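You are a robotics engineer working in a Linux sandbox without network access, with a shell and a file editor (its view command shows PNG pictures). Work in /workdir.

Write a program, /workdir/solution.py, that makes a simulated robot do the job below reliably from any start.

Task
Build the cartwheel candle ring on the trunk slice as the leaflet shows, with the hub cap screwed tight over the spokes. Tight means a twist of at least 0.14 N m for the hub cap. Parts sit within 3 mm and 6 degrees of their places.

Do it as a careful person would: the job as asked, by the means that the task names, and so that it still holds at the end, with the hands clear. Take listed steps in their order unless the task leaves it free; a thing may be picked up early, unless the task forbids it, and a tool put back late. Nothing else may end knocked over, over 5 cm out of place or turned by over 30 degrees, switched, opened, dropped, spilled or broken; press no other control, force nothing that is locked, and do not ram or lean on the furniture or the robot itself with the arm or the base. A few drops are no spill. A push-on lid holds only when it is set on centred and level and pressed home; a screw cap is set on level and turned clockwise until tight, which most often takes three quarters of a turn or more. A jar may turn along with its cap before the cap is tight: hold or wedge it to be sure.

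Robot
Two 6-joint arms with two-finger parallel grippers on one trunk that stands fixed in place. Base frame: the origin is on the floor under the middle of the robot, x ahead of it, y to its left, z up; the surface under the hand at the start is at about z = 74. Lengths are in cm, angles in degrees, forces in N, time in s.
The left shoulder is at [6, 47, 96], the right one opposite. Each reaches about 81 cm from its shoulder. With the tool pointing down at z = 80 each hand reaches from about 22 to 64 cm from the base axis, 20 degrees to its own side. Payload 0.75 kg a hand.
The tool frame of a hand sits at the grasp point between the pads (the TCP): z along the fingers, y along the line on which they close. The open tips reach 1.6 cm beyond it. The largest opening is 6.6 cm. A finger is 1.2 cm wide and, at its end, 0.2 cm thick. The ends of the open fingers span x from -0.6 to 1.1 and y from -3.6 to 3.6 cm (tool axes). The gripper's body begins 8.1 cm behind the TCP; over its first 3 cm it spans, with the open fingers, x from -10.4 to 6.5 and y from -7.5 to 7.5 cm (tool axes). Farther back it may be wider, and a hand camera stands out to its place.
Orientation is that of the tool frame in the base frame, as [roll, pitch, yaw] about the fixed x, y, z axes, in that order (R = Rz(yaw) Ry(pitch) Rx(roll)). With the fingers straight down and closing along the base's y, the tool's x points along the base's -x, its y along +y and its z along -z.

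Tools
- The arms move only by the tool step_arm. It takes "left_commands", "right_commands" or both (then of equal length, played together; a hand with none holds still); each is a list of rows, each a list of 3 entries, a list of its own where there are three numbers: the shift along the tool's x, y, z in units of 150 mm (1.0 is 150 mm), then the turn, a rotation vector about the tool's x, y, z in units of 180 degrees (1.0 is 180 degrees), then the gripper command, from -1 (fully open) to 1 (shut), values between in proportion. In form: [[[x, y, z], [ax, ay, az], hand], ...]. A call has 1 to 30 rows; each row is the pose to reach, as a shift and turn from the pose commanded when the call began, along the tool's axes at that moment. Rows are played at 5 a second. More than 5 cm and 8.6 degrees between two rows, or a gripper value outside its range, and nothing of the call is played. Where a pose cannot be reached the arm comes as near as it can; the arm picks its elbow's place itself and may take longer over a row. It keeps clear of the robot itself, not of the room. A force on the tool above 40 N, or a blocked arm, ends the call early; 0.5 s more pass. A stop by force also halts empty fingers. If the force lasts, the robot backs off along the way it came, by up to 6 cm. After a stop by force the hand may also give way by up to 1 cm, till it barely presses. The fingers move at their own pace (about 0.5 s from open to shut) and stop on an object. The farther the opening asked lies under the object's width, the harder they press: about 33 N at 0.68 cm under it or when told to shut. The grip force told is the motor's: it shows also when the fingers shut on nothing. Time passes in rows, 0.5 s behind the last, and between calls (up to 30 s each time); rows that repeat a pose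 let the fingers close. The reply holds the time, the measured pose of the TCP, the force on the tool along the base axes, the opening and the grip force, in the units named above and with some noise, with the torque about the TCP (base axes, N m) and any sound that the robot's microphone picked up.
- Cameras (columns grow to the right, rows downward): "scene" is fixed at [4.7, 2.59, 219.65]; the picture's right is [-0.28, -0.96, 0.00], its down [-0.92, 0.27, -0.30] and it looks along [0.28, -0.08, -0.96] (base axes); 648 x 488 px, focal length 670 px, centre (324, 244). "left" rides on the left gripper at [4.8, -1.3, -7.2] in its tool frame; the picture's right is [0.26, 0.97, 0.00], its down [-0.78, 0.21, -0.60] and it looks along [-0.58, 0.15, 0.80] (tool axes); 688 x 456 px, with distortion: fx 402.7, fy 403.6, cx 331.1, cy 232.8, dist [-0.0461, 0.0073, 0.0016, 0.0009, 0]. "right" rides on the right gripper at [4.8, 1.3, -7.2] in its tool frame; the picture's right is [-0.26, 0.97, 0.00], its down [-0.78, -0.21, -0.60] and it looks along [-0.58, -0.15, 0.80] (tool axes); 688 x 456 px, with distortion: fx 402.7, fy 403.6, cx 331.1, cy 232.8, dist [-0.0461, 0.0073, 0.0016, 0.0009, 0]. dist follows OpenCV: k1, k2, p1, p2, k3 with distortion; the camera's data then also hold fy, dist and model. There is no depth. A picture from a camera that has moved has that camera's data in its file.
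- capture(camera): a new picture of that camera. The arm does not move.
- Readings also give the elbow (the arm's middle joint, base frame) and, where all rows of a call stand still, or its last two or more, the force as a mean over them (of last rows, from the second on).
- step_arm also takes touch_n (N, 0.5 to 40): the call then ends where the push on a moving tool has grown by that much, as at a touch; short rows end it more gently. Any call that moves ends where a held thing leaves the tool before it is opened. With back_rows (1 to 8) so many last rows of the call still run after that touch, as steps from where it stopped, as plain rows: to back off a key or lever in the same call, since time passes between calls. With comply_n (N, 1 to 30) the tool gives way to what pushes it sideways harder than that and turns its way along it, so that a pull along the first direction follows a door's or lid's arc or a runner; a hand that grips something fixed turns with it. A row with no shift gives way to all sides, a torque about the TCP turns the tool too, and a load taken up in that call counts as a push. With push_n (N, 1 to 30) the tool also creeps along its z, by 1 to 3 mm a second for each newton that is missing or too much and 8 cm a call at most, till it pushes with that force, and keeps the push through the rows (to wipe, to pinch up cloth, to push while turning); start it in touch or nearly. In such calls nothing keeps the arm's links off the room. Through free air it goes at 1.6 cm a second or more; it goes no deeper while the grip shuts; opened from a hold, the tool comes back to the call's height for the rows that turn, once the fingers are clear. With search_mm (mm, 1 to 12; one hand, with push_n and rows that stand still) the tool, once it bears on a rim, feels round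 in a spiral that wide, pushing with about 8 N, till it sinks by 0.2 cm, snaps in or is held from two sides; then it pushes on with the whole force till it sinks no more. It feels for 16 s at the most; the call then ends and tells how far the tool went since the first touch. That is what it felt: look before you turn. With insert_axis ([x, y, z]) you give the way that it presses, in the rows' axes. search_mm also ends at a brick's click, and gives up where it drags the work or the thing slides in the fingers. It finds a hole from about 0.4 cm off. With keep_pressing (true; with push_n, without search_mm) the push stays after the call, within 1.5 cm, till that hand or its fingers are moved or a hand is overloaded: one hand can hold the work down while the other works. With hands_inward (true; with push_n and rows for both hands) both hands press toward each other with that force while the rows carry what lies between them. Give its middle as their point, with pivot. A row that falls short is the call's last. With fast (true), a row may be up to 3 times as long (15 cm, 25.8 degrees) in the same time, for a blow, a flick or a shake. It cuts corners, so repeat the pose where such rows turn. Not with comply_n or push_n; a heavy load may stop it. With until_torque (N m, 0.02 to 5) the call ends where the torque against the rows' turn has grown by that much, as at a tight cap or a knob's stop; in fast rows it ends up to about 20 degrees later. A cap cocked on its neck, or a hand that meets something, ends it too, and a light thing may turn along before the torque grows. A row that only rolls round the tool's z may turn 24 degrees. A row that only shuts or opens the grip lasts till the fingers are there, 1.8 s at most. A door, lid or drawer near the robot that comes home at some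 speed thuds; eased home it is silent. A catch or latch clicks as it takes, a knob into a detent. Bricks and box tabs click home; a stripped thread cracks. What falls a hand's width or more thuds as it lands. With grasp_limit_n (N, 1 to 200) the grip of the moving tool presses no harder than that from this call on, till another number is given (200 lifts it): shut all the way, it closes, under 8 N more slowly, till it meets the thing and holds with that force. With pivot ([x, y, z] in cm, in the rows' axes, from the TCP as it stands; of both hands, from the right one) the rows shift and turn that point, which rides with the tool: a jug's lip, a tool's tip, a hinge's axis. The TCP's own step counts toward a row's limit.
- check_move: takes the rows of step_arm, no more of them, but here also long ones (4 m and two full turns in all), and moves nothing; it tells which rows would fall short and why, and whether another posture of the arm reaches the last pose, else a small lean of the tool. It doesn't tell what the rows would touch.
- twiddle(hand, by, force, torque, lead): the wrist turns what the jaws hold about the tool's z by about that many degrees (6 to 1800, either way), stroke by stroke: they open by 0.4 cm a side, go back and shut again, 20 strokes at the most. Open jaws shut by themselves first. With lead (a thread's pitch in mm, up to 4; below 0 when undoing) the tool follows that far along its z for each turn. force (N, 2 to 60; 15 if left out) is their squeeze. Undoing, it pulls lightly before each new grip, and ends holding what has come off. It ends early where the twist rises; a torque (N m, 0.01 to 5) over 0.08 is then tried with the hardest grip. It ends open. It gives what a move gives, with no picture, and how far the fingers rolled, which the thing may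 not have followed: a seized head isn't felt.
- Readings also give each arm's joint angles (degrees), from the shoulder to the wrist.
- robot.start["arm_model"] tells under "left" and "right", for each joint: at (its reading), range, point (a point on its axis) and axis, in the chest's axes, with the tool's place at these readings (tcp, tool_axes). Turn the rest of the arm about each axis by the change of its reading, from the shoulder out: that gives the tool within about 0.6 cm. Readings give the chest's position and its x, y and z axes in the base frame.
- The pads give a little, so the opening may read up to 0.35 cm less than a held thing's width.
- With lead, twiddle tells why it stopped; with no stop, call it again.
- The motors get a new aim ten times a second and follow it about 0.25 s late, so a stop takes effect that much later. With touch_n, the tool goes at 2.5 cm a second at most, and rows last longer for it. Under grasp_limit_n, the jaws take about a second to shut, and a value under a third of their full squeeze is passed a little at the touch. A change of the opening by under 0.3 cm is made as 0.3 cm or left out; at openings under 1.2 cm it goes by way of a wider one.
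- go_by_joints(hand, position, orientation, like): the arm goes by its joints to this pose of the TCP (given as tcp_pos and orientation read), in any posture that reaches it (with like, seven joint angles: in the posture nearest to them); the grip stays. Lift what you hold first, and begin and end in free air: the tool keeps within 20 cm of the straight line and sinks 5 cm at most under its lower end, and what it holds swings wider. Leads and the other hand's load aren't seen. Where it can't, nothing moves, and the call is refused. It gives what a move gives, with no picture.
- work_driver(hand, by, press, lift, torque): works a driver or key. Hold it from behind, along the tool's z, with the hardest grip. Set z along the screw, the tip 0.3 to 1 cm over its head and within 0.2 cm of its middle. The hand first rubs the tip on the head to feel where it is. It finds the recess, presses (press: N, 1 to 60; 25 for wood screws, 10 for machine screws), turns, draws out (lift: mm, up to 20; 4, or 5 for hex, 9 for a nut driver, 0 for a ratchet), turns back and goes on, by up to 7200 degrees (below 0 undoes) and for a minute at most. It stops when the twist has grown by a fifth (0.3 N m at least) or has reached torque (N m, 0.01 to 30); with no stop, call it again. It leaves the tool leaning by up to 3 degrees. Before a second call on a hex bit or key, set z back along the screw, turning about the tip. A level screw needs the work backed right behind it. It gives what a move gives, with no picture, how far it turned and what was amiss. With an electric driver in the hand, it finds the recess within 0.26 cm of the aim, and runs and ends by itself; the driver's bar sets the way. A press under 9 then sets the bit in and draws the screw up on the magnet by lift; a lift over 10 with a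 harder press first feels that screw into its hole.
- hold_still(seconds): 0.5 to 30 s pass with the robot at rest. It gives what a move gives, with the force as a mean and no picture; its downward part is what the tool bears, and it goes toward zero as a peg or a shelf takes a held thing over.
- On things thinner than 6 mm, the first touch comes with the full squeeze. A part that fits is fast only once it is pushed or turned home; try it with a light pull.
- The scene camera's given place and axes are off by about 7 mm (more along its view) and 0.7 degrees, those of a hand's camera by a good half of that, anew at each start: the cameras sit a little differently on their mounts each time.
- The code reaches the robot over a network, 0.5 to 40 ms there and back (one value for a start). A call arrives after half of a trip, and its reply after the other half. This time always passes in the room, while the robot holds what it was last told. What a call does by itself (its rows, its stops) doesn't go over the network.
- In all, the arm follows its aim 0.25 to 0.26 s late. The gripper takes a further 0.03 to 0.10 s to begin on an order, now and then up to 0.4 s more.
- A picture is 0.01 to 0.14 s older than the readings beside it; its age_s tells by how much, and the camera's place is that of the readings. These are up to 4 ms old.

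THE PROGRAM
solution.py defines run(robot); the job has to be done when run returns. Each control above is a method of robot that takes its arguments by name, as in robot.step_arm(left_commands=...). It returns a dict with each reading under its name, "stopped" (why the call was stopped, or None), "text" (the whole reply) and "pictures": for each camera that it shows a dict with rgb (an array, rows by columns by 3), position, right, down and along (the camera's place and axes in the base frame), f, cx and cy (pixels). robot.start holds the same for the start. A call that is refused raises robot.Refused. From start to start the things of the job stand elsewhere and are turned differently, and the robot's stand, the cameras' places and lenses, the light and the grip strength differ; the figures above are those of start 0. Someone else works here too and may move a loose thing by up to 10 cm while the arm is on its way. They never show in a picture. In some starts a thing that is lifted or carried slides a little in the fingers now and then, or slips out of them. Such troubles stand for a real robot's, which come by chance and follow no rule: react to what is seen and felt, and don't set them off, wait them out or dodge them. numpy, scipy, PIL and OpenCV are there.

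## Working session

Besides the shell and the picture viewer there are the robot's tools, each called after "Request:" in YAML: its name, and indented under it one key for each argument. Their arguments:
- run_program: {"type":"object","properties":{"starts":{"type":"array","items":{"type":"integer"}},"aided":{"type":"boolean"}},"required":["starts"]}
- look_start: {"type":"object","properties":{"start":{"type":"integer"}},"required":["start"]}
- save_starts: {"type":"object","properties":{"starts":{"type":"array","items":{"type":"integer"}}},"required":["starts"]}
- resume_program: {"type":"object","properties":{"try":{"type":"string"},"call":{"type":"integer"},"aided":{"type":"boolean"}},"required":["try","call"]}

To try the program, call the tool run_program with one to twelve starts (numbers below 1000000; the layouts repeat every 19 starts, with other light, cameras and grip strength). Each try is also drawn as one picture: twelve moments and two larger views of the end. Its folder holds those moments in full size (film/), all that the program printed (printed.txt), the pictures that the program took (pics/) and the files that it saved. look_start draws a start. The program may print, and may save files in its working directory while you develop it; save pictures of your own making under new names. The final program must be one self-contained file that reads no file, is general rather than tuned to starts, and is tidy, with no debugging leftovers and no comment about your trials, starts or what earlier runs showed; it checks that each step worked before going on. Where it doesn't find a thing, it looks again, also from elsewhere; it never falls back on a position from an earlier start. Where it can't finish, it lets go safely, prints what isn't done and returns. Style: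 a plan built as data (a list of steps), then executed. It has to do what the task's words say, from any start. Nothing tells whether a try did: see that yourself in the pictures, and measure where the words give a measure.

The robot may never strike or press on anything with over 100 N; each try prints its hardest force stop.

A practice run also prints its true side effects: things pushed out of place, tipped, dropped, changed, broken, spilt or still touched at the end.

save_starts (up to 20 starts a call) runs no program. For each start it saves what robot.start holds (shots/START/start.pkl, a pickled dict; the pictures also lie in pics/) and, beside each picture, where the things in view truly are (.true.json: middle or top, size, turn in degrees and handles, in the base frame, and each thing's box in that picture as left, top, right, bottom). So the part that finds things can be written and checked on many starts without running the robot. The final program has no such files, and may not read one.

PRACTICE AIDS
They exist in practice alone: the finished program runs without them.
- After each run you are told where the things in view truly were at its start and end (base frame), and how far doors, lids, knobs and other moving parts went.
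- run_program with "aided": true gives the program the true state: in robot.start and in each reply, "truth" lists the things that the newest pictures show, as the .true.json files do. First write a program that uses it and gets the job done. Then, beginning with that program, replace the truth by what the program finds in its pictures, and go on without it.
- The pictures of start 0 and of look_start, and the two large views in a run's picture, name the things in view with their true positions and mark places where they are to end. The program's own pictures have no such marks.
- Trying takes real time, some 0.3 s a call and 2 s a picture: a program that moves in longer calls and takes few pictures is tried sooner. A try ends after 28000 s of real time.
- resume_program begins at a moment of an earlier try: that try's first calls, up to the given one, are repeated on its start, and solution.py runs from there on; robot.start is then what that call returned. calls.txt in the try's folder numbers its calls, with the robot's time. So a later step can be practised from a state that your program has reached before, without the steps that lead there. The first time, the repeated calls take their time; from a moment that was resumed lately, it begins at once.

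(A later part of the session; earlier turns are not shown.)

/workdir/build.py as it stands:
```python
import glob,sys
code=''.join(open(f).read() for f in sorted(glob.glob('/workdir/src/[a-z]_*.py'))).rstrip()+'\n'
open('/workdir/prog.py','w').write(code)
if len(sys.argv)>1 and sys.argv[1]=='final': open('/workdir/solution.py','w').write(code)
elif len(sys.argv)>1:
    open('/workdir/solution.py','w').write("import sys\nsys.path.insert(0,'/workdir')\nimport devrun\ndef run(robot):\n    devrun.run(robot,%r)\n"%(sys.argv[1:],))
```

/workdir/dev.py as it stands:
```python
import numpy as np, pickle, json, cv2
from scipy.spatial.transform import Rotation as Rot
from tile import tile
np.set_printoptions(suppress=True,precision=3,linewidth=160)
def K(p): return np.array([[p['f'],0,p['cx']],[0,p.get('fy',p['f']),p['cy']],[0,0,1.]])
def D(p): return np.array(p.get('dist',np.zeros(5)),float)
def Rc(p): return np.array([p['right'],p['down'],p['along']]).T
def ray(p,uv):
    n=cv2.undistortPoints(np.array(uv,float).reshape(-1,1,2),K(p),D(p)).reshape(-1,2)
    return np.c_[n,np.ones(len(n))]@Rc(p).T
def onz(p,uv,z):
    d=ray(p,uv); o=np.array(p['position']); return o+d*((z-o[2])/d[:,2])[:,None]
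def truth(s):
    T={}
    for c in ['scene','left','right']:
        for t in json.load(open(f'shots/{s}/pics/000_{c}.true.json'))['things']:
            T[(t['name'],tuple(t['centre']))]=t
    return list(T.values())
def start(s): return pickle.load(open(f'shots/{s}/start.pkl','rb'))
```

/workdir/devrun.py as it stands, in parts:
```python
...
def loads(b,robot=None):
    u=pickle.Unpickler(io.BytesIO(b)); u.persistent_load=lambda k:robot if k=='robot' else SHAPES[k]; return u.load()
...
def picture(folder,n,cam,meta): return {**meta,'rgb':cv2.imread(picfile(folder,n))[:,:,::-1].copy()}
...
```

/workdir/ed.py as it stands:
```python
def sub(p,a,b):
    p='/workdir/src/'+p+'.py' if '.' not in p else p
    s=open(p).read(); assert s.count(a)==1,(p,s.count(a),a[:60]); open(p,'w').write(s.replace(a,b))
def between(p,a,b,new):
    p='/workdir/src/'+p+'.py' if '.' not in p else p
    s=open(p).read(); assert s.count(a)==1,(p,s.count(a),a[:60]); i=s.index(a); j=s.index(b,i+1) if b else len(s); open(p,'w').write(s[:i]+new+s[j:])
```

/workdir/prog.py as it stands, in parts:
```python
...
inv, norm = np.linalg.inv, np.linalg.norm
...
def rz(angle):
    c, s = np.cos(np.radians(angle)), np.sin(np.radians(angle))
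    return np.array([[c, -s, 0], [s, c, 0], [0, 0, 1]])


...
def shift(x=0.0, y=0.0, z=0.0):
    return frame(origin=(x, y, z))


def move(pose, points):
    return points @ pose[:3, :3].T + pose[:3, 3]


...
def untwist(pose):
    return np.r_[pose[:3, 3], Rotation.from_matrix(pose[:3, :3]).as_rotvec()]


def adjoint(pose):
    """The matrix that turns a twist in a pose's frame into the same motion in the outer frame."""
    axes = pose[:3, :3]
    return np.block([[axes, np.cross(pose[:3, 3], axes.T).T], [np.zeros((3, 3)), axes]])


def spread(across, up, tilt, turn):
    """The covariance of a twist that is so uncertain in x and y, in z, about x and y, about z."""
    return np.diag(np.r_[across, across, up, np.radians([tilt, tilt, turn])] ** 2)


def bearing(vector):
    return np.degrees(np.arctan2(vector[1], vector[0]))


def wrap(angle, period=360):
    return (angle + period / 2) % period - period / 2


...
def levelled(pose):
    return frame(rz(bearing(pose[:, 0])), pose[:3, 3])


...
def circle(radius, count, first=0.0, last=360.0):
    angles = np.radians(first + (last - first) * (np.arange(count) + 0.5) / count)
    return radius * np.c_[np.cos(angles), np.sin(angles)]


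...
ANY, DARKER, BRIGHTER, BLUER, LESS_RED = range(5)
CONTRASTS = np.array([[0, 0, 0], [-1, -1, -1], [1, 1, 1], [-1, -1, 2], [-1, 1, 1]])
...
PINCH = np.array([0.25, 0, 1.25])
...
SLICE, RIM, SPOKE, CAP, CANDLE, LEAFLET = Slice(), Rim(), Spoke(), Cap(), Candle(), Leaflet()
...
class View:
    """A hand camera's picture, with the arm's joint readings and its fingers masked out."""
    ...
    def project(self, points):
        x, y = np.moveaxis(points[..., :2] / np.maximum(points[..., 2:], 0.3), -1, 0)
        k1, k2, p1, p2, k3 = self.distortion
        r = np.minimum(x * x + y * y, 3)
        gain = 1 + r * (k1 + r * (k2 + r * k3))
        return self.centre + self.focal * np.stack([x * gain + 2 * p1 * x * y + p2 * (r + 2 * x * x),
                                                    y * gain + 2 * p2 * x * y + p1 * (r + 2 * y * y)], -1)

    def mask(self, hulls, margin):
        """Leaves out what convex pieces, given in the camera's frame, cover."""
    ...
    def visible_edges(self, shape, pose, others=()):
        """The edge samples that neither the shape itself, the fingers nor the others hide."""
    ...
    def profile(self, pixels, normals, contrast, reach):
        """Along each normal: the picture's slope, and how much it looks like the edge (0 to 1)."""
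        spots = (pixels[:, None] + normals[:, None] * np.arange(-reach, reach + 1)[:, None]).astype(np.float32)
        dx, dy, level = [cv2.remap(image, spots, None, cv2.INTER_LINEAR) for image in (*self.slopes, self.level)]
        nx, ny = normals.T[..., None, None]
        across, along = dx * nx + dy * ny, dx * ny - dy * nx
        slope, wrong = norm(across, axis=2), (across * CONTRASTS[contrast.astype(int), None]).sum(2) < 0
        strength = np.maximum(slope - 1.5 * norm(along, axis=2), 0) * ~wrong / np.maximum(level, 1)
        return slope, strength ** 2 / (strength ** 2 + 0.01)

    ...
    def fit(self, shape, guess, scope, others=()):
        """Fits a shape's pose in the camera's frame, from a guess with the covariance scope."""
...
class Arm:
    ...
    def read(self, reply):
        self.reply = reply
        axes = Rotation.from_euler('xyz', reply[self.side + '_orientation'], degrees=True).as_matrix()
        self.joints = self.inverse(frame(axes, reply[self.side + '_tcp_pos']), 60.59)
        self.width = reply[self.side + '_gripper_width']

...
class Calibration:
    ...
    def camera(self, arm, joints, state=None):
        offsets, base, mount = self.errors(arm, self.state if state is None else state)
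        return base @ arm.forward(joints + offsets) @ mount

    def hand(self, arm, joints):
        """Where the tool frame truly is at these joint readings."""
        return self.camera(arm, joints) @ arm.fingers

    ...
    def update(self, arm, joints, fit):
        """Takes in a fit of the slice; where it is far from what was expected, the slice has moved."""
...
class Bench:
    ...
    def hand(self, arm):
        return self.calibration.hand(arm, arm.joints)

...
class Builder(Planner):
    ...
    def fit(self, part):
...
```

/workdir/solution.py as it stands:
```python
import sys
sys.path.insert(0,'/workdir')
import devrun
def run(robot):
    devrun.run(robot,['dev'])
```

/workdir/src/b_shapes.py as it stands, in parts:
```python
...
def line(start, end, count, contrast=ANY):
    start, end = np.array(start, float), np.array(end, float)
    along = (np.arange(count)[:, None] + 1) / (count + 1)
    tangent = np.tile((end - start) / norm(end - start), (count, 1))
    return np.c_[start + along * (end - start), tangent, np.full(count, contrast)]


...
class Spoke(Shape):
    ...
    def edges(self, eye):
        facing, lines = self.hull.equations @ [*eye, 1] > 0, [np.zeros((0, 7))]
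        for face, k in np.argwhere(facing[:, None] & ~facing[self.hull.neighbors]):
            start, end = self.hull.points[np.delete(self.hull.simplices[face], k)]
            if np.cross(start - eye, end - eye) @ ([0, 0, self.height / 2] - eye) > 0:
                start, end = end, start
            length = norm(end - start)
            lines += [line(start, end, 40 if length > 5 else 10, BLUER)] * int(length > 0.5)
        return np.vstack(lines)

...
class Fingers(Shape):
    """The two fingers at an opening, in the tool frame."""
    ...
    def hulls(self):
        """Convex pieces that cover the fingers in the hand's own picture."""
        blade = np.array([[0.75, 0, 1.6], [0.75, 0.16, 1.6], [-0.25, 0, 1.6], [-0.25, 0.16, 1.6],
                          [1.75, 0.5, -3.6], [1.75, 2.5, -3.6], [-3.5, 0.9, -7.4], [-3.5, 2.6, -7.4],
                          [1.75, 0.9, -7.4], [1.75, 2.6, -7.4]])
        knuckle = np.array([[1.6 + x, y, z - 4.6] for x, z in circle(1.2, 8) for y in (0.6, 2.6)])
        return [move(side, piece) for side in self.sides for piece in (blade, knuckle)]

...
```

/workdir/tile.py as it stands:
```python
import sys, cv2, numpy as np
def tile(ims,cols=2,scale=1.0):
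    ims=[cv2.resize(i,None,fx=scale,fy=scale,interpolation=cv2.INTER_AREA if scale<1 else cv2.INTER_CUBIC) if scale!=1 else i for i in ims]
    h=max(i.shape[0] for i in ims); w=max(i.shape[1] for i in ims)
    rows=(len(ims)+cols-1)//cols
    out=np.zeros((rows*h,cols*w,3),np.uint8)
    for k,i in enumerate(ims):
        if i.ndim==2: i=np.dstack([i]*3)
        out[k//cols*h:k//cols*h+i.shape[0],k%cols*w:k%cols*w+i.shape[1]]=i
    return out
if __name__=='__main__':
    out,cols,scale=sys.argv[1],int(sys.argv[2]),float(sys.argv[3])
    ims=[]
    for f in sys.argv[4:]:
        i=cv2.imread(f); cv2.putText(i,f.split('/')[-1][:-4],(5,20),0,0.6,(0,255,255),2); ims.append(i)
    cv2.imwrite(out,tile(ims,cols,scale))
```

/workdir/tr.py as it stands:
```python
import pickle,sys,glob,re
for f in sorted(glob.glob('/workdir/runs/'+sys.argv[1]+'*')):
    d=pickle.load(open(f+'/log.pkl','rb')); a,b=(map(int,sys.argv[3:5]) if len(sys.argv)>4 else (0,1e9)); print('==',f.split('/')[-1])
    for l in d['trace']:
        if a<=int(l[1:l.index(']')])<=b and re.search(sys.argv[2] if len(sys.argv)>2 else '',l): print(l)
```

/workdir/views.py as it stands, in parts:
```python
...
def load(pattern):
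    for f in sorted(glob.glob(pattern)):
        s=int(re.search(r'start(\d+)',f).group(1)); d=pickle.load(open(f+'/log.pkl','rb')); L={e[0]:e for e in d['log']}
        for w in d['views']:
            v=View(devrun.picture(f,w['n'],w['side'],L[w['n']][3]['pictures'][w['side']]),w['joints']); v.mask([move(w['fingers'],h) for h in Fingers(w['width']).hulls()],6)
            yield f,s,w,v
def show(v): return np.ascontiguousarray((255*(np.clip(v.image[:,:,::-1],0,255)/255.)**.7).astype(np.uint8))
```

```bash
cd /workdir && ls; ls runs | tail -20; ls runs/026_start23 | head; cat pk1.py views.py loadtest.py | head -120; ls shots | head -50
```

```text
__pycache__
build.py
calls.py
capan.py
cgeo.py
dev.py
devrun.py
e1.py
ed.py
err.py
err2.py
exp1.py
geo_finger.py
geo_finger2.py
geo_parts.py
geo_slice.py
hooks.py
kin.py
kinsim.py
lagdata.py
lagfit.py
layouts.py
loadtest.py
ov.py
pics
pk1.py
prog.py
pulls.py
rp.py
runs
shots
solution.py
sp1.py
spgeo.py
spgeo2.py
src
start0
stock2.py
stocktest.py
tile.py
tint.py
tmp
tq.py
tr.py
views.py
vis0.py
zoom.py
012_start2
013_start2
014_start2
015_start2
016_start2
017_start2
018_start2
019_start2
020_start2
021_start2
022_start2
023_start2
024_start2
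025_start2
026_start20
026_start23
026_start24
026_start28
026_start33
026_start36
calls.txt
film
film.png
log.pkl
pics
printed.txt
solution.py
from views import *
np.set_printoptions(suppress=True,precision=2,linewidth=170)
for f in sorted(glob.glob('runs/'+sys.argv[1]+'*')):
    d=pickle.load(open(f+'/log.pkl','rb')); L={e[0]:e for e in d['log']}; fits=[(k,devrun.loads(b)) for k,b in d['fits']]
    for i,(n,(sh,g,sc,ot,r)) in enumerate(fits):
        if np.allclose(sc,spread(0.3, 0.15, 0.3, 2)):
            side=L[n][2]['camera']; v=View(devrun.picture(f,n,side,L[n][3]['pictures'][side]),None); v.open=cv2.imdecode(d['masks'][n],0)
            w=max((v.fit(sh,g@shift(*(inv(g)[:3,3]/inv(g)[2,3]*dz)),spread(.3,.3,.5,2)) for dz in (-.5,0,.5,1)),key=lambda x:x.support)
            a=untwist(inv(g)@r[0]); b=untwist(inv(g)@w.pose)
            nxt=[x for k,x in fits[i+1:i+4] if x[0] is sh]; ld=max(nxt,key=lambda x:x[4][3]); F=[x for x in d['views'] if x['side']==side][-1]['fingers']
            t=(inv(F)@ld[4][0])[:3,3]-(inv(F)@ld[1])[:3,3]
            print(f[-7:],n,sh.name[:4],'old',a[:3],'%.0f'%r[3],'wide',b[:3],'%.0f'%w.support,'load',t)
import glob,re,sys
from dev import *
import prog, devrun
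from prog import *
NAMES={'rim piece':RIM,'wheel spoke':SPOKE,'hub cap':CAP,'red candle':CANDLE,'trunk slice':SLICE,'leaflet':LEAFLET}
def truths(s):
    out=[]
    for t in truth(s%19):
        sh=NAMES[t['name']]; T=frame(rz(t['yaw']),[*t['centre'][:2],77.5 if sh is SLICE else 74])
        if sh is RIM: T=T@shift(2.5)
        if sh is LEAFLET: T=T@frame(rz(90))
        if not any(a is sh and norm(b[:2,3]-T[:2,3])<1 for a,b in out): out.append((sh,T))
    return out
def load(pattern):
    for f in sorted(glob.glob(pattern)):
        s=int(re.search(r'start(\d+)',f).group(1)); d=pickle.load(open(f+'/log.pkl','rb')); L={e[0]:e for e in d['log']}
        for w in d['views']:
            v=View(devrun.picture(f,w['n'],w['side'],L[w['n']][3]['pictures'][w['side']]),w['joints']); v.mask([move(w['fingers'],h) for h in Fingers(w['width']).hulls()],6)
            yield f,s,w,v
def show(v): return np.ascontiguousarray((255*(np.clip(v.image[:,:,::-1],0,255)/255.)**.7).astype(np.uint8))
from views import *
f=glob.glob('runs/'+sys.argv[1]+'*')[0]; d=pickle.load(open(f+'/log.pkl','rb')); L={e[0]:e for e in d['log']}; ims=[]
ns=list(map(int,sys.argv[2:])); pose=None
b=devrun.loads(d['checks'][max(k for k in d['checks'] if k<ns[0])],None); arm=b.arms['right']
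def tw(t): return '(%.2f %.2f %.2f|%.1f %.1f %.1f)'%(*t[:3],*np.degrees(t[3:]))
F=View.fit; fs=[]
def g(*a): fs.append(F(*a)); return fs[-1]
View.fit=g
for n in ns:
    v=View(devrun.picture(f,n,'right',L[n][3]['pictures']['right']),None); v.mask([move(arm.fingers,h) for h in Fingers(1.08).hulls()],6)
    first=pose is None
    if first: pose=inv(arm.fingers)@[devrun.loads(x) for k,x in d['fits'] if k==n][0][1]
    arm.load=Load(SPOKE,pose,None); fs.clear(); b.measure_load(arm,v,SLIPS[2:] if first else SLIPS)
    k=[np.allclose(inv(arm.fingers)@x.pose,arm.load.pose) for x in fs].index(True)
    print(n,k,' '.join('%.0f'%x.support for x in fs),tw(untwist(shift(*-PINCH)@arm.load.pose@inv(pose)@shift(*PINCH))),'%.2f'%fs[k].score)
    pose=arm.load.pose; im=show(v)
    for p in v.project(move(fs[k].pose,v.visible_edges(SPOKE,fs[k].pose)[:,:3])): cv2.circle(im,tuple(map(int,p.round())),1,(255,255,0),-1)
    ims.append(np.ascontiguousarray(im[:,240:470]))
cv2.imwrite('tmp/a.png',tile(ims,6,1))
0
1
10
11
12
13
14
15
16
17
18
2
3
4
5
6
7
8
9
```

View /workdir/start0/pics/000_scene.png

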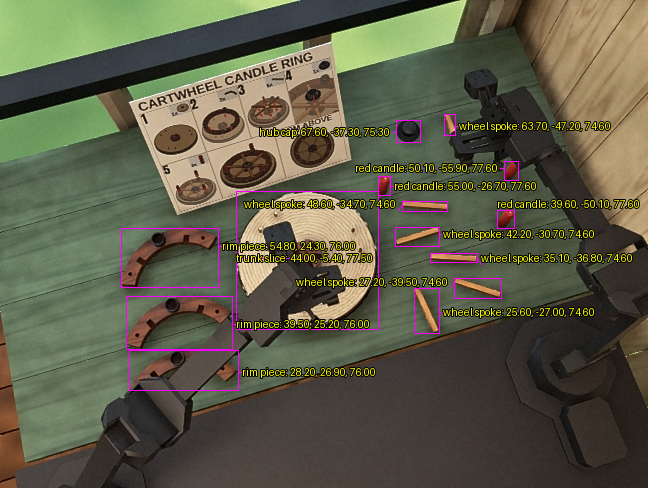

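```bash
cd /workdir && cat dev.py | head -40; cat sp1.py; python3 tr.py 026 'pick spoke' | head -40
```

```text
import numpy as np, pickle, json, cv2
from scipy.spatial.transform import Rotation as Rot
from tile import tile
np.set_printoptions(suppress=True,precision=3,linewidth=160)
def K(p): return np.array([[p['f'],0,p['cx']],[0,p.get('fy',p['f']),p['cy']],[0,0,1.]])
def D(p): return np.array(p.get('dist',np.zeros(5)),float)
def Rc(p): return np.array([p['right'],p['down'],p['along']]).T
def ray(p,uv):
    n=cv2.undistortPoints(np.array(uv,float).reshape(-1,1,2),K(p),D(p)).reshape(-1,2)
    return np.c_[n,np.ones(len(n))]@Rc(p).T
def onz(p,uv,z):
    d=ray(p,uv); o=np.array(p['position']); return o+d*((z-o[2])/d[:,2])[:,None]
def truth(s):
    T={}
    for c in ['scene','left','right']:
        for t in json.load(open(f'shots/{s}/pics/000_{c}.true.json'))['things']:
            T[(t['name'],tuple(t['centre']))]=t
    return list(T.values())
def start(s): return pickle.load(open(f'shots/{s}/start.pkl','rb'))
from views import *
np.set_printoptions(suppress=True,precision=2,linewidth=170)
f=glob.glob('runs/'+sys.argv[1]+'*')[0]; d=pickle.load(open(f+'/log.pkl','rb')); L={e[0]:e for e in d['log']}
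F=[w for w in d['views'] if w['side']=='right'][-1]['fingers']; ims=[]
n0=int(sys.argv[2]); g0=[devrun.loads(b) for k,b in d['fits'] if k==n0][0][1]; P0=inv(F)@g0
print('start',P0[:3,3],untwist(P0)[3:])
for n in map(int,sys.argv[2:]):
    v=View(devrun.picture(f,n,'right',L[n][3]['pictures']['right']),None); v.open=cv2.imdecode(d['masks'][n],0)
    v.open[:]=1; v.mask([move(F,h) for h in Fingers(1.08).hulls()],6)
    res=[]
    for dx,tip in lattice([-1,-.5,0,.5,1],[-12,-6,0,6,12]):
        P=shift(*PINCH)@frame(ry(tip),(dx,0,0))@shift(*-PINCH)@P0; A=adjoint(inv(P)@shift(*PINCH))
        r=v.fit(SPOKE,F@P,A@np.diag(np.r_[.25,.06,.25,np.radians([1,3,1])]**2)@A.T); res.append(r)
    res.sort(key=lambda r:-r.support); last=None
    for r in res[:8]:
        t=untwist(shift(*-PINCH)@inv(F)@r.pose@inv(P0)@shift(*PINCH)); t[3:]*=57.3
        if last is None or abs(t-last).max()>.5: print(n,t,'%.2f/%.0f'%(r.score,r.support))
        last=t
    im=show(v)
    for p in v.project(move(res[0].pose,v.visible_edges(SPOKE,res[0].pose)[:,:3])): cv2.circle(im,tuple(map(int,p.round())),1,(255,0,255),-1)
    for p in v.project(move(g0,v.visible_edges(SPOKE,g0)[::2,:3])): cv2.circle(im,tuple(map(int,p.round())),1,(255,255,0),-1)
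    ims.append(cv2.resize(im[:340,200:440],None,fx=2,fy=2))
cv2.imwrite('tmp/a.png',np.hstack(ims))
== 026_start20
[175] pick spoke right [ 33. -22.] tilt 0 cost 1.8 open 3.0 
[217] pick spoke right [ 38. -33.] tilt 0 cost 1.9 open 3.0 
[241] pick spoke right [ 49. -48.] tilt 0 cost 3.2 open 3.0 
[264] pick spoke right [ 32. -47.] tilt 8 cost 3.3 open 3.0 
[302] pick spoke right [ 72. -32.] tilt -32 cost 11.5 open 4.0 skew
[346] pick spoke right [ 67. -21.] tilt -32 cost 11.1 open 4.0 skew
== 026_start23
[163] pick spoke right [30. -7.] tilt -16 cost 3.0 open 3.0 
[191] pick spoke right [ 44. -19.] tilt -16 cost 4.3 open 3.0 
[266] pick spoke right [ 38. -19.] tilt -24 cost 4.6 open 3.0 
[310] pick spoke right [ 58. -19.] tilt -8 cost 2.1 open 3.0 
[335] pick spoke right [ 36. -35.] tilt 0 cost 2.5 open 3.0 
[376] pick spoke right [ 51. -51.] tilt -8 cost 2.8 open 3.0 
[404] pick spoke right [ 28. -27.] tilt 0 cost 2.9 open 3.0 
== 026_start24
== 026_start28
[103] pick spoke right [35. -8.] tilt 0 cost 2.0 open 3.0 
[304] pick spoke right [ 49. -29.] tilt 0 cost 1.8 open 3.0 
[310] pick spoke right [ 62. -32.] tilt 0 cost 1.9 open 3.0 
[364] pick spoke right [ 48. -32.] tilt 0 cost 2.1 open 3.0 
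[392] pick spoke right [ 50. -44.] tilt 0 cost 2.8 open 3.0 
[420] pick spoke right [ 56. -56.] tilt -16 cost 3.4 open 3.0 
[448] pick spoke right [ 45. -63.] tilt 0 cost 3.5 open 3.0 
[474] pick spoke right [ 69. -37.] tilt -8 cost 4.2 open 3.0 
== 026_start33
== 026_start36
```

```bash
cd /workdir && cat > sp2.py <<'E'
"""sp2.py RUN idx...: stock view, close-up and first held view of spoke picks"""
from views import *
f=glob.glob('runs/'+sys.argv[1]+'*')[0]; d=pickle.load(open(f+'/log.pkl','rb')); L={e[0]:e for e in d['log']}
fits=[(k,devrun.loads(b)) for k,b in d['fits']]
cl=[n for n,(sh,g,sc,ot,r) in fits if sh is SPOKE and np.allclose(sc,spread(0.3, 0.15, 0.3, 2))]
caps=[e[0] for e in d['log'] if e[1]=='capture']; ims=[]
for i in map(int,sys.argv[2:]):
    n=cl[i]; k=caps.index(n)
    for m in caps[k-1:k+2]:
        v=View(devrun.picture(f,m,'right',L[m][3]['pictures']['right']),None); im=show(v)
        cv2.putText(im,str(m),(210,16),0,.5,(255,255,255),1); ims.append(np.ascontiguousarray(im[:,200:480]))
cv2.imwrite('tmp/a.png',tile(ims,6,1))
E
python3 sp2.py 026_start23 0 1 2 3
```

```text
(no output)
```

View /workdir/tmp/a.png

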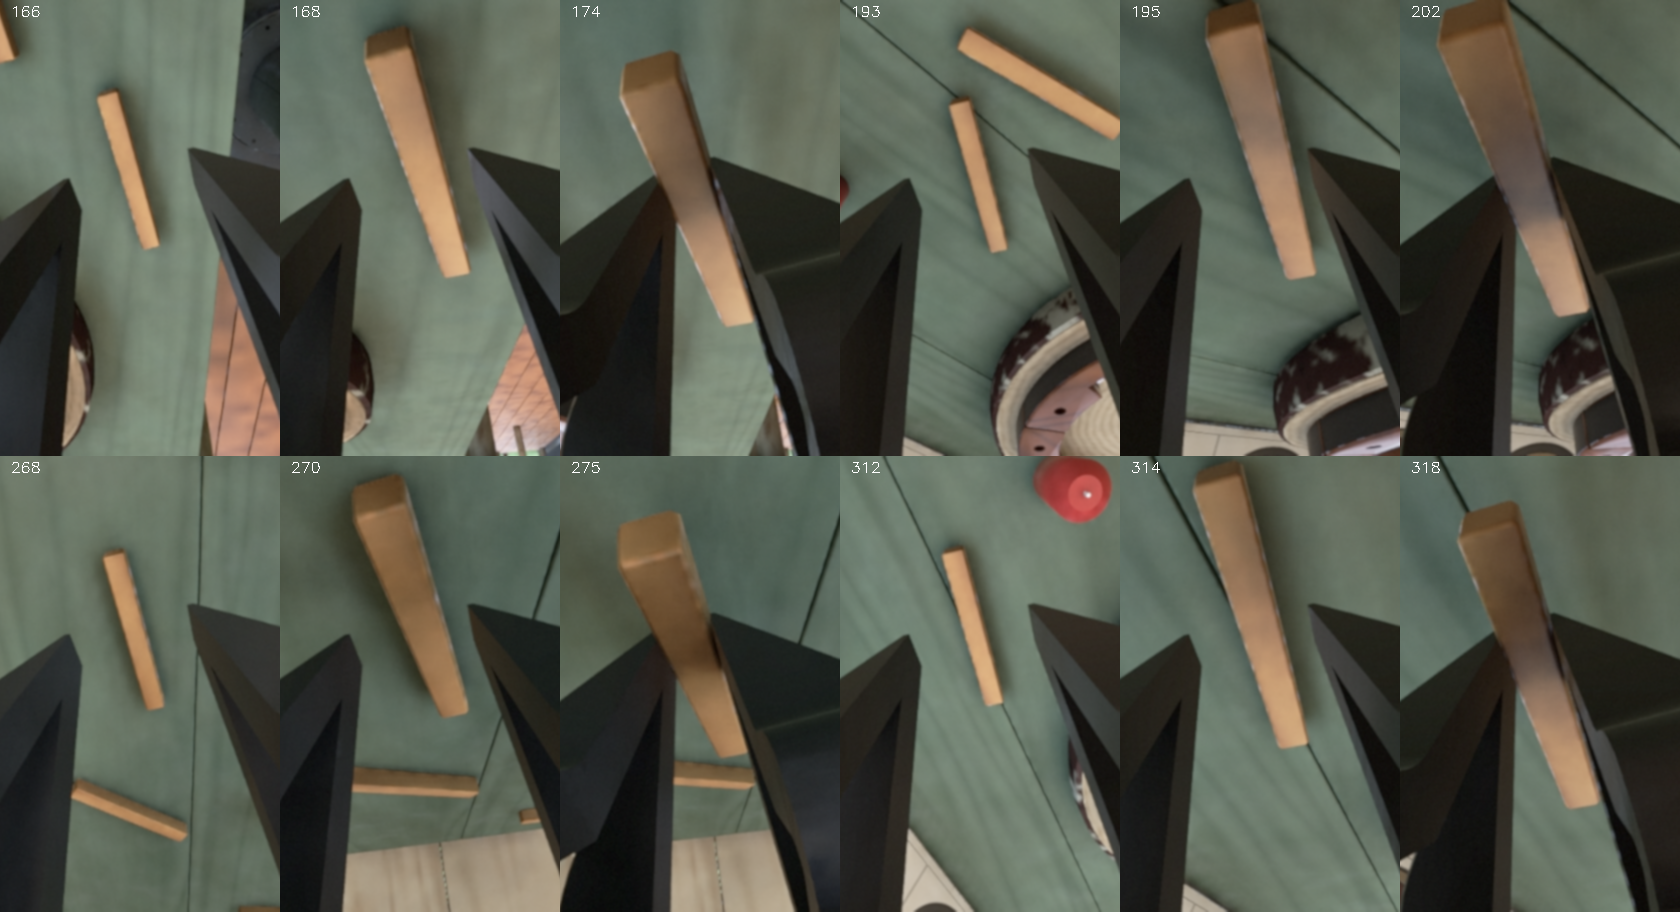

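```bash
cd /workdir && python3 tr.py 026 'load [34]|pick' | grep -B1 'load' | grep -v '^--' | cut -c1-110 | head -90
```

```text
[129] pick rim piece left [51. 37.] tilt -32 cost 5.9 open 4.8 
[148]   load 3 w 2.88 (-0.01 0.00 -0.07|0.9 2.9 -0.3) score 0.40/39
[175] pick spoke right [ 33. -22.] tilt 0 cost 1.8 open 3.0 
[188]   load 3 w 1.09 (0.43 0.01 -0.41|-0.6 0.8 0.4) score 0.61/37
[197]   load 3 w 1.09 (-0.08 0.00 -0.04|-0.1 5.8 -0.1) score 0.55/39
[206]   load 3 w 1.09 (0.28 -0.00 0.02|0.3 -2.0 -0.3) score 0.49/34
[217] pick spoke right [ 38. -33.] tilt 0 cost 1.9 open 3.0 
[230]   load 3 w 1.09 (0.06 -0.00 -0.28|-0.1 -2.5 0.1) score 0.55/33
[191] pick spoke right [ 44. -19.] tilt -16 cost 4.3 open 3.0 
[204]   load 4 w 1.08 (0.38 -0.02 0.02|5.0 -8.4 -2.9) score 0.38/27
[206]   load 3 w 1.08 (0.00 -0.04 0.10|-0.4 5.2 1.1) score 0.49/35
[259]   load 4 w 1.08 (0.10 0.06 -0.31|-10.1 2.0 2.6) score 0.44/30
[266] pick spoke right [ 38. -19.] tilt -24 cost 4.6 open 3.0 
[291]   load 3 w 1.08 (-0.21 0.01 0.02|0.2 1.9 0.4) score 0.49/32
[310] pick spoke right [ 58. -19.] tilt -8 cost 2.1 open 3.0 
[329]   load 3 w 1.08 (-0.39 -0.00 0.00|0.1 2.7 0.5) score 0.50/34
[335] pick spoke right [ 36. -35.] tilt 0 cost 2.5 open 3.0 
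[345]   load 3 w 1.08 (-0.10 -0.01 0.20|0.5 -1.9 -0.8) score 0.57/37
[363]   load 3 w 1.08 (0.26 0.03 -0.37|-0.8 7.1 0.4) score 0.56/39
[376] pick spoke right [ 51. -51.] tilt -8 cost 2.8 open 3.0 
[387]   load 3 w 1.08 (0.04 -0.01 -0.24|-0.2 1.6 0.5) score 0.46/32
[389]   load 3 w 1.08 (0.34 0.00 -0.09|0.4 -1.6 -0.3) score 0.59/42
[404] pick spoke right [ 28. -27.] tilt 0 cost 2.9 open 3.0 
[416]   load 4 w 1.08 (0.24 -0.01 -0.26|-0.9 0.9 0.5) score 0.55/35
[62] pick rim piece left [41. 24.] tilt -16 cost 3.7 open 4.8 
[72]   load 3 w 2.87 (0.00 -0.01 0.06|-0.7 3.4 -0.1) score 0.40/36
[103] pick spoke right [35. -8.] tilt 0 cost 2.0 open 3.0 
[115]   load 3 w 1.10 (0.15 -0.03 -0.47|-0.2 2.7 -0.1) score 0.75/40
[207] pick rim piece left [51. 33.] tilt -32 cost 5.5 open 4.8 
[229]   load 3 w 2.94 (-0.03 0.01 0.01|-0.3 6.7 -0.6) score 0.38/29
[234]   load 3 w 2.94 (-0.04 0.03 0.03|-0.4 5.9 -0.4) score 0.44/33
[310] pick spoke right [ 62. -32.] tilt 0 cost 1.9 open 3.0 
[323]   load 3 w 1.10 (0.06 -0.00 0.07|0.0 2.4 0.2) score 0.65/33
[340]   load 3 w 1.11 (0.10 -0.01 -0.03|0.1 8.0 -0.8) score 0.66/37
[349]   load 3 w 1.10 (0.05 0.01 -0.12|0.5 6.9 0.2) score 0.70/41
[420] pick spoke right [ 56. -56.] tilt -16 cost 3.4 open 3.0 
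[442]   load 3 w 1.10 (0.07 -0.02 0.09|0.2 3.2 -0.5) score 0.56/33
```

```bash
cd /workdir && cat > sp3.py <<'E'
"""close-up spoke fits with a wide prior: z deviation for different edge measures"""
from views import *
import prog
np.set_printoptions(suppress=True,precision=2,linewidth=170)
P0=View.profile
def make(mode):
    def profile(self,pixels,normals,contrast,reach):
        spots = (pixels[:, None] + normals[:, None] * np.arange(-reach, reach + 1)[:, None]).astype(np.float32)
        dx, dy, level, col = [cv2.remap(image, spots, None, cv2.INTER_LINEAR) for image in (*self.slopes, self.level, self.soft if mode==2 else self.image)]
        nx, ny = normals.T[..., None, None]
        across, along = dx * nx + dy * ny, dx * ny - dy * nx
        u=(col+6)/norm(col+6,axis=2)[...,None]
        across,along=[g-(g*u).sum(2)[...,None]*u for g in (across,along)]
        slope=norm(across,axis=2); wrong=((across/u)*CONTRASTS[contrast.astype(int),None]).sum(2)<0
        strength = 2*np.maximum(slope - 1.5 * norm(along, axis=2), 0) * ~wrong / np.maximum(level, 1)
        return slope, strength ** 2 / (strength ** 2 + 0.01)
    return profile
if __name__=='__main__':
  for f in sorted(glob.glob('runs/'+sys.argv[1]+'*')):
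    d=pickle.load(open(f+'/log.pkl','rb')); L={e[0]:e for e in d['log']}; fits=[(k,devrun.loads(b)) for k,b in d['fits']]
    for i,(n,(sh,g,sc,ot,r)) in enumerate(fits):
        if sh is SPOKE and np.allclose(sc,spread(0.3, 0.15, 0.3, 2)):
            side=L[n][2]['camera']; v=View(devrun.picture(f,n,side,L[n][3]['pictures'][side]),None); v.open=cv2.imdecode(d['masks'][n],0); v.soft=cv2.GaussianBlur(v.image,(0,0),2)
            w=[x for x in d['views'] if x['n']<n][-1]
            # height of the guess over the table: from the stock fit
            st=[x for k,x in fits if k==w['n'] and x[0] is SPOKE]; zs=[(norm(x[4][0][:2,3]/x[4][0][2,3]-[0,-.15]),(w['camera']@x[4][0])[2,3]-w['table']) for x in st]; z0=min(zs)[1]
            out='%s %d z0 %5.2f'%(f[-2:],n,z0); g=g@shift(*(inv(g)[:3,3]/inv(g)[2,3]*-z0*.5))@shift(z=-z0*.5)
            for mode in (0,1,2):
                View.profile=make(mode) if mode else P0
                a=v.fit(sh,g,spread(.5,.002,.01,2)); b=v.fit(sh,a.pose,spread(.2,.2,1.5,1))
                t=untwist(inv(a.pose)@b.pose)
                out+=' | x %5.2f %3.0f dz %5.2f tip %4.1f %3.0f'%(untwist(inv(g)@a.pose)[0],a.support,t[2],np.degrees(t[4]),b.support)
            print(out)
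E
python3 sp3.py 026
```

```text
20 179 z0 -0.32 | x  0.05  47 dz -0.01 tip  0.8  77 | x -0.04  32 dz  0.02 tip  2.0  45 | x -0.04  31 dz  0.01 tip  2.0  46
20 221 z0 -0.32 | x -0.05  51 dz  0.12 tip  0.5  86 | x  0.04  32 dz  0.01 tip -2.0  43 | x  0.03  33 dz -0.00 tip -2.0  46
20 245 z0 -0.35 | x -0.63  55 dz -0.10 tip -0.4  75 | x -0.60  23 dz -0.19 tip -0.7  38 | x -0.61  25 dz -0.34 tip -1.1  41
20 268 z0 -0.13 | x  0.38  77 dz  0.06 tip  0.5  89 | x  0.31  45 dz  0.05 tip -0.6  56 | x  0.31  42 dz  0.06 tip -0.3  47
20 306 z0  0.15 | x  0.01  64 dz  0.10 tip -0.5  74 | x -0.03  30 dz  0.24 tip -0.1  53 | x -0.03  32 dz  0.21 tip -0.1  52
20 350 z0  0.25 | x -0.06  47 dz  0.19 tip -0.7  74 | x -0.08  30 dz  0.31 tip -0.2  55 | x -0.05  33 dz  0.29 tip -0.4  56
23 168 z0 -0.19 | x -0.21  25 dz -0.24 tip -0.6  40 | x -0.01  29 dz -0.29 tip -1.2  53 | x -0.01  27 dz -0.31 tip -1.3  53
23 195 z0 -0.44 | x -0.16  69 dz  0.04 tip  0.5  72 | x -0.15  38 dz -0.06 tip -0.8  42 | x -0.14  37 dz -0.10 tip -1.0  39
23 270 z0 -0.36 | x  0.24  59 dz  0.12 tip -0.0  70 | x  0.25  39 dz  0.12 tip  0.3  56 | x  0.24  40 dz  0.10 tip  0.3  52
23 314 z0  0.07 | x -0.29  57 dz  0.05 tip  0.8  67 | x -0.30  48 dz -0.10 tip -1.0  51 | x -0.30  49 dz -0.04 tip -0.3  50
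23 339 z0 -0.17 | x  0.12  56 dz -0.08 tip  1.0  78 | x  0.21  27 dz  0.02 tip  1.4  36 | x  0.21  26 dz  0.00 tip  1.5  37
23 380 z0 -0.17 | x -0.05  48 dz  0.07 tip -1.6  82 | x  0.05  42 dz  0.09 tip  1.4  45 | x  0.06  41 dz  0.09 tip  1.3  45
23 408 z0 -0.25 | x  0.18  59 dz -0.04 tip  0.8  84 | x  0.26  33 dz  0.11 tip  1.7  49 | x  0.12  34 dz  0.09 tip  1.9  50
28 108 z0 -0.33 | x -0.09  45 dz -0.36 tip -1.3  64 | x -0.06  39 dz -0.20 tip -0.7  55 | x -0.07  37 dz -0.21 tip -0.6  55
28 308 z0 -0.06 | x  0.01  37 dz  0.06 tip  0.0  43 | x -0.00  17 dz -0.13 tip -0.1  24 | x -0.00  17 dz -0.30 tip -0.7  29
28 314 z0 -0.28 | x -0.09  46 dz  0.12 tip  0.1  80 | x -0.06  40 dz -0.04 tip  0.0  44 | x -0.07  38 dz -0.13 tip -0.6  46
28 368 z0 -0.25 | x -0.89  60 dz -0.04 tip  0.1  68 | x -0.87  29 dz -0.15 tip -0.6  43 | x -0.87  28 dz -0.14 tip  0.1  39
28 396 z0 -0.40 | x -0.32  46 dz -0.11 tip  0.2  70 | x -0.29  26 dz -0.23 tip -0.7  41 | x -0.30  22 dz -0.24 tip -0.5  39
28 424 z0 -0.47 | x -0.12  72 dz  0.11 tip  0.4  92 | x -0.01  34 dz -0.13 tip -0.9  47 | x -0.01  31 dz -0.13 tip -0.8  45
28 452 z0 -0.44 | x -0.19  64 dz  0.09 tip  0.3  87 | x -0.16  34 dz -0.10 tip  0.0  51 | x -0.16  35 dz -0.09 tip  0.2  50
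28 478 z0  0.01 | x  0.06  66 dz  0.04 tip  0.6  85 | x  0.08  38 dz -0.10 tip -1.2  48 | x  0.08  35 dz -0.18 tip -2.2  47
```

```bash
cd /workdir && python3 - <<'E'
from ed import *
sub('c_vision','''        dx, dy, level = [cv2.remap(image, spots, None, cv2.INTER_LINEAR) for image in (*self.slopes, self.level)]
''','''        dx, dy, level, colour = [cv2.remap(image, spots, None, cv2.INTER_LINEAR)
                                 for image in (*self.slopes, self.level, self.image)]
''')
sub('c_vision','''        slope, wrong = norm(across, axis=2), (across * CONTRASTS[contrast.astype(int), None]).sum(2) < 0
''','''        slope = norm(across, axis=2)
        wrong = (across / (colour + 6) * CONTRASTS[contrast.astype(int), None]).sum(2) < 0
''')
sub('b_shapes',"line(start, end, 40 if length > 5 else 10, BLUER)","line(start, end, 36 if length > 5 else 16, BLUER)")
E
python3 build.py
cat > sp4.py <<'E'
"""refit the spoke picks: close-up (tight z), then the held views in sequence"""
from views import *
np.set_printoptions(suppress=True,precision=2,linewidth=170)
def tw(t): return '(%5.2f %5.2f %5.2f|%4.1f %4.1f %4.1f)'%(*t[:3],*np.degrees(t[3:]))
ims=[]; want=list(map(int,sys.argv[2:]))
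for f in sorted(glob.glob('runs/'+sys.argv[1]+'*')):
    d=pickle.load(open(f+'/log.pkl','rb')); L={e[0]:e for e in d['log']}; fits=[(k,devrun.loads(b)) for k,b in d['fits']]
    def view(n,w):
        v=View(devrun.picture(f,n,'right',L[n][3]['pictures']['right']),None); v.mask([move(w['fingers'],h) for h in Fingers(L[n][3]['right_gripper_width']).hulls()],6); return v
    for i,(n,(sh,g,sc,ot,r)) in enumerate(fits):
        if sh is SPOKE and np.allclose(sc,spread(0.3, 0.15, 0.3, 2)):
            w=[x for x in d['views'] if x['n']<n][-1]; b=devrun.loads(d['checks'][max(k for k in d['checks'] if k<n)]); arm=b.arms['right']; arm.read(L[n][3]); cam=b.calibration.camera(arm,arm.joints)
            T=cam@g; T[2,3]=b.table; v=view(n,w)
            a=v.fit(sh,inv(cam)@T,np.diag(np.r_[.6,.3,.01,np.radians([.02,.02,2])]**2)); c=v.fit(sh,a.pose,spread(.2,.2,1,1))
            T=levelled(cam@a.pose); print(f[-2:],n,'vs old',tw(untwist(inv(r[0])@a.pose)),'%.2f'%a.score,'free',tw(untwist(inv(a.pose)@c.pose)))
            if n in want:
                im=show(v)
                for p in v.project(move(a.pose,v.visible_edges(SPOKE,a.pose)[:,:3])): cv2.circle(im,tuple(map(int,p.round())),1,(255,255,0),-1)
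                ims.append(np.ascontiguousarray(im[:,200:480]))
            m=next((e[0] for e in d['log'] if e[0]>n and 'grasp_limit_n' in e[2]),None)
            if m is None or m>n+8 or not .8<L[m][3]['right_gripper_width']<1.5: continue
            arm.read(L[m][3]); P=inv(b.hand(arm))@T; P[1,3]=0; P[:3,:3]=rz(-wrap(bearing(P[:,0]),180))@P[:3,:3]; P0=P; k=0
            for e in d['log']:
                if e[0]>m and e[1]=='capture':
                    if e[3]['right_gripper_width']>1.5 or k>2: break
                    v=view(e[0],w); A=adjoint(inv(P)@shift(*PINCH)); out=''
                    if k==0:
                        x=v.fit(sh,arm.fingers@P,A@np.diag(np.r_[.1,.06,.01,np.radians([.6,.05,.6])]**2)@A.T); out=tw(untwist(inv(P)@inv(arm.fingers)@x.pose))+' %.0f'%x.support; P=inv(arm.fingers)@x.pose
                    else: out=' '*34+' %.0f'%v.fit(sh,arm.fingers@P,spread(.002,.002,.02,.02)).support
                    x=v.fit(sh,arm.fingers@P,A@np.diag(np.r_[.35,.008,.35,np.radians([.2,5,.2])]**2)@A.T); k+=1
                    print('     ',e[0],out,'slip',tw(untwist(inv(P)@inv(arm.fingers)@x.pose)),'%.0f'%x.support)
                    if e[0] in want:
                        im=show(v)
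                        for Q,col in ((x.pose,(255,0,255)),(arm.fingers@P,(255,255,0))):
                            for p in v.project(move(Q,v.visible_edges(SPOKE,Q)[:,:3])): cv2.circle(im,tuple(map(int,p.round())),1,col,-1)
                        ims.append(np.ascontiguousarray(im[:,200:480]))
if ims: cv2.imwrite('tmp/a.png',tile(ims,6,1))
E
python3 sp4.py 026
```

```text
Traceback (most recent call last):
  File "/workdir/sp4.py", line 12, in <module>
    w=[x for x in d['views'] if x['n']<n][-1]; b=devrun.loads(d['checks'][max(k for k in d['checks'] if k<n)]); arm=b.arms['right']; arm.read(L[n][3]); cam=b.calibration.camera(arm,arm.joints)
                                                                                                                                     ~~~~~~~~^^^^^^^^^
  File "/workdir/prog.py", line 659, in read
    axes = Rotation.from_euler('xyz', reply[self.side + '_orientation'], degrees=True).as_matrix()
                                      ~~~~~^^^^^^^^^^^^^^^^^^^^^^^^^^^^
KeyError: 'right_orientation'
```

```bash
cd /workdir && python3 - <<'E'
s=open('sp4.py').read()
s=s.replace("    def view(n,w):","    last=None\n    for e in d['log']:\n        if e[1]=='capture': e[3].update({k:v for k,v in last.items() if k!='pictures'})\n        else: last=e[3]\n    def view(n,w):")
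open('sp4.py','w').write(s)
E
python3 sp4.py 026
```

```text
20 179 vs old ( 0.37 -0.02  0.34|-0.0  0.0 -0.0) 0.47 free ( 0.17 -0.01  0.16|-0.5 -0.0  0.0)
      186 (-0.12 -0.00  0.00|-0.0  0.0  0.2) 28 slip ( 0.30  0.00  0.18|-0.0  0.6 -0.1) 34
      188                                    7 slip ( 0.19 -0.00  0.29| 0.0  2.6  0.0) 14
      190                                    6 slip ( 0.30 -0.00  0.32| 0.0  2.4  0.1) 25
20 221 vs old ( 0.03  0.00  0.38| 0.1  0.0  0.1) 0.45 free (-0.19  0.03  0.18| 0.6  0.2 -0.2)
      228 ( 0.05 -0.01  0.00| 0.2 -0.0 -0.2) 25 slip (-0.26  0.00  0.11| 0.0 -1.1 -0.0) 35
      230                                    17 slip (-0.24 -0.00  0.08|-0.0 -3.4 -0.0) 23
      232                                    21 slip (-0.24  0.00  0.00|-0.0 -2.3  0.1) 30
20 245 vs old ( 0.13 -0.01 -0.12|-0.1 -0.0  0.0) 0.57 free (-0.09  0.01  0.09| 0.5  0.0 -0.0)
      249 (-0.14 -0.04  0.00| 0.4  0.0 -0.5) 33 slip ( 0.00  0.01  0.07| 0.0 -0.7  0.1) 44
      251                                    17 slip ( 0.01  0.00  0.04| 0.0 -1.0  0.1) 28
      253                                    18 slip ( 0.02  0.01  0.03| 0.0 -1.1  0.1) 25
20 268 vs old ( 0.07 -0.01 -0.09|-0.2 -0.1  0.1) 0.53 free (-0.16  0.02  0.18| 0.2 -0.0 -0.1)
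      272 (-0.15 -0.02  0.02| 0.2  0.0  0.2) 29 slip (-0.01  0.00  0.01| 0.0  0.4 -0.1) 29
      274                                    12 slip ( 0.02  0.00  0.02| 0.0 -1.4  0.1) 20
      276                                    14 slip ( 0.01  0.00  0.03| 0.0 -1.3  0.0) 19
20 306 vs old ( 0.06 -0.07 -0.09| 0.0  0.0 -0.1) 0.69 free (-0.03  0.08  0.10|-0.2 -0.6  0.5)
      310 (-0.01  0.10 -0.03| 0.0  0.3  1.0) 17 slip ( 0.40  0.00  0.01|-0.0  0.8 -0.2) 24
      312                                    8 slip ( 0.53 -0.03 -0.08| 0.0  0.8 -0.2) 16
      314                                    9 slip ( 0.57 -0.02 -0.04|-0.0  0.2  0.0) 21
20 350 vs old ( 0.12 -0.15 -0.17| 0.0  0.0 -0.3) 0.54 free (-0.08  0.15  0.18|-0.2 -0.7  0.8)
      355 ( 0.16  0.02  0.08|-0.0  0.0  0.0) 6 slip ( 0.06 -0.07 -0.25|-0.0  4.0 -1.0) 15
      357                                    8 slip (-0.01 -0.06 -0.24|-0.0  4.3 -1.0) 21
      359                                    9 slip ( 0.07 -0.07 -0.26|-0.0  4.1 -1.0) 18
23 168 vs old ( 0.41  0.02 -0.25| 0.0  0.0  1.0) 0.27 free (-0.14  0.02  0.08| 0.5 -0.1 -0.1)
      174 (-0.19 -0.05 -0.06|-0.2 -0.0 -0.4) 40 slip ( 0.04  0.01  0.10|-0.0 -2.0  0.2) 48
      176                                    23 slip (-0.02  0.00  0.03| 0.0  0.1  0.0) 27
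      178                                    22 slip (-0.02  0.00 -0.01| 0.0  0.5  0.0) 25
23 195 vs old (-0.77  0.07  0.48| 0.1  0.1 -0.3) 0.57 free (-0.02  0.00  0.03|-0.0  0.3 -0.0)
      202 ( 0.06  0.01  0.01|-0.0  0.0 -0.5) 36 slip (-0.00 -0.00 -0.01| 0.0  0.3 -0.1) 47
      204                                    25 slip ( 0.00 -0.01 -0.04|-0.0  0.3  0.0) 30
      206                                    19 slip ( 0.00 -0.00  0.05|-0.0 -0.6  0.1) 24
23 270 vs old (-0.04  0.01 -0.09| 0.0 -0.1  0.0) 0.47 free ( 0.07 -0.01  0.12| 0.1  0.0 -0.1)
      275 (-0.03  0.01  0.02|-0.1  0.0  0.1) 25 slip ( 0.01 -0.01  0.05|-0.0  0.3  0.1) 35
      277                                    24 slip (-0.05  0.00  0.10| 0.0  1.9  0.0) 38
      279                                    16 slip (-0.07  0.00  0.10| 0.0  2.2  0.1) 33
23 314 vs old (-0.00  0.00  0.01|-0.1 -0.2 -0.0) 0.42 free (-0.02  0.00  0.03| 0.1  0.6 -0.1)
      318 ( 0.02  0.01 -0.00|-0.2  0.0  0.4) 45 slip ( 0.00 -0.00 -0.01|-0.0  0.1 -0.0) 49
      320                                    27 slip ( 0.05 -0.00 -0.10|-0.0 -0.8  0.0) 34
      322                                    27 slip ( 0.06 -0.00 -0.12| 0.0 -1.0 -0.0) 29
23 339 vs old ( 0.01  0.02  0.03|-0.2 -0.2  0.3) 0.48 free ( 0.09 -0.00  0.08|-0.1  0.1  0.0)
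      345 (-0.03 -0.03  0.00| 0.1 -0.0  0.8) 25 slip ( 0.21 -0.01  0.07| 0.0  1.0  0.1) 31
      347                                    16 slip ( 0.22 -0.00  0.12| 0.0  0.5  0.0) 25
      349                                    16 slip ( 0.21 -0.01  0.11| 0.0  0.4  0.0) 25
23 380 vs old ( 0.09  0.00  0.05| 0.1  0.1  0.0) 0.41 free ( 0.35 -0.05  0.27|-0.5 -0.2 -0.4)
      387 (-0.02  0.03  0.00|-0.1  0.0 -0.3) 25 slip ( 0.32 -0.01  0.17|-0.0  0.3  0.1) 35
      389                                    22 slip ( 0.32 -0.01  0.15| 0.0  0.5  0.1) 49
      391                                    22 slip ( 0.31 -0.01  0.14| 0.0  0.6  0.1) 42
23 408 vs old (-0.02  0.01  0.02|-0.3 -0.3  0.1) 0.50 free (-0.09  0.01 -0.09| 0.5  0.1 -0.0)
      414 (-0.07  0.02  0.00|-0.2  0.0 -0.1) 29 slip ( 0.23 -0.01  0.05| 0.0  1.6  0.1) 34
      416                                    11 slip ( 0.25 -0.00  0.14|-0.0  0.6  0.0) 25
      418                                    5 slip ( 0.27 -0.00  0.06|-0.0 -1.0 -0.0) 25
28 108 vs old (-0.48  0.16  0.43| 0.1  0.0 -0.1) 0.44 free (-0.08  0.01  0.08| 0.2  0.2 -0.1)
      115 ( 0.02 -0.01  0.00| 0.1  0.0  0.5) 34 slip ( 0.03  0.00  0.04| 0.0  0.9 -0.0) 39
      117                                    22 slip (-0.06 -0.00 -0.03|-0.0 -1.1  0.0) 25
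28 308 vs old (-0.00 -0.04 -0.25|-0.1 -0.0  0.1) 0.21 free (-0.00  0.04  0.20| 0.6  0.1 -0.1)
28 314 vs old ( 0.17 -0.03 -0.16|-0.2 -0.0  0.2) 0.52 free (-0.15  0.03  0.15| 0.9  0.1 -0.2)
      321 ( 0.06 -0.03  0.00| 0.2 -0.0 -0.0) 30 slip ( 0.05  0.00  0.05| 0.0  1.3 -0.0) 33
      323                                    4 slip ( 0.07  0.00 -0.08| 0.0  2.9  0.0) 20
      325                                    4 slip (-0.09  0.00 -0.08| 0.0  3.1 -0.0) 16
28 368 vs old ( 0.14 -0.02 -0.15|-0.1 -0.1  0.1) 0.49 free (-0.11  0.02  0.13| 0.5  0.2 -0.1)
      375 ( 0.15 -0.04  0.00| 0.1 -0.0  0.4) 35 slip (-0.17  0.01  0.06|-0.0 -0.9  0.2) 41
      377                                    9 slip (-0.25  0.00 -0.28| 0.0  0.4 -0.0) 23
      379                                    8 slip (-0.27  0.00 -0.17| 0.0  2.1  0.1) 23
28 396 vs old ( 0.11 -0.01 -0.10|-0.1 -0.1  0.0) 0.57 free (-0.04  0.01  0.06| 0.4  0.5 -0.1)
      403 (-0.02 -0.06  0.01| 0.2 -0.0 -0.8) 32 slip (-0.10  0.01  0.04| 0.0 -0.9  0.1) 49
      405                                    11 slip (-0.01  0.01 -0.00| 0.0 -0.7  0.2) 26
      407                                    8 slip (-0.08  0.01  0.01| 0.0 -1.2  0.2) 22
28 424 vs old ( 0.05 -0.01 -0.05|-0.1 -0.0  0.1) 0.64 free (-0.07  0.02  0.08| 0.1  0.3 -0.2)
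      431 ( 0.08 -0.02  0.03| 0.0 -0.0  0.1) 27 slip (-0.03  0.00  0.00| 0.0 -0.3 -0.0) 33
      433                                    25 slip (-0.01 -0.01 -0.07| 0.0 -1.2 -0.2) 38
      435                                    28 slip (-0.00 -0.01 -0.08| 0.0 -1.3 -0.2) 38
28 452 vs old ( 0.06 -0.02 -0.06|-0.3 -0.1  0.1) 0.60 free (-0.09  0.02  0.10| 0.5  0.2 -0.2)
      457 ( 0.02  0.00  0.00| 0.3  0.0  0.5) 31 slip ( 0.06  0.00  0.03| 0.0  1.0 -0.1) 38
      459                                    16 slip (-0.02  0.00  0.01| 0.0 -0.0 -0.0) 16
      461                                    14 slip ( 0.02  0.00 -0.01| 0.0  0.1 -0.0) 15
28 478 vs old ( 0.08 -0.02 -0.08|-0.1 -0.1  0.1) 0.52 free (-0.08  0.02  0.08| 0.3  0.3 -0.1)
      485 ( 0.13 -0.01  0.02| 0.1 -0.0  0.1) 34 slip (-0.14  0.01  0.04| 0.0 -0.6  0.1) 40
      487                                    24 slip (-0.13 -0.00 -0.02|-0.0 -1.5  0.0) 37
      489                                    24 slip (-0.12 -0.00 -0.03|-0.0 -1.6  0.0) 34
```

```bash
cd /workdir && sed -i 's/ims.append(np.ascontiguousarray(im\[:,200:480\]))/ims.append(np.ascontiguousarray(im[:360*3,260*3:420*3]))/g; s/im=show(v)/im=cv2.resize(show(v),None,fx=3,fy=3,interpolation=cv2.INTER_CUBIC)/g; s/tuple(map(int,p.round())),1,/tuple(map(int,(3*p+1).round())),2,/g' sp4.py && python3 sp4.py 026_start23 380 387 389 416 >/dev/null
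```

```text
(no output)
```

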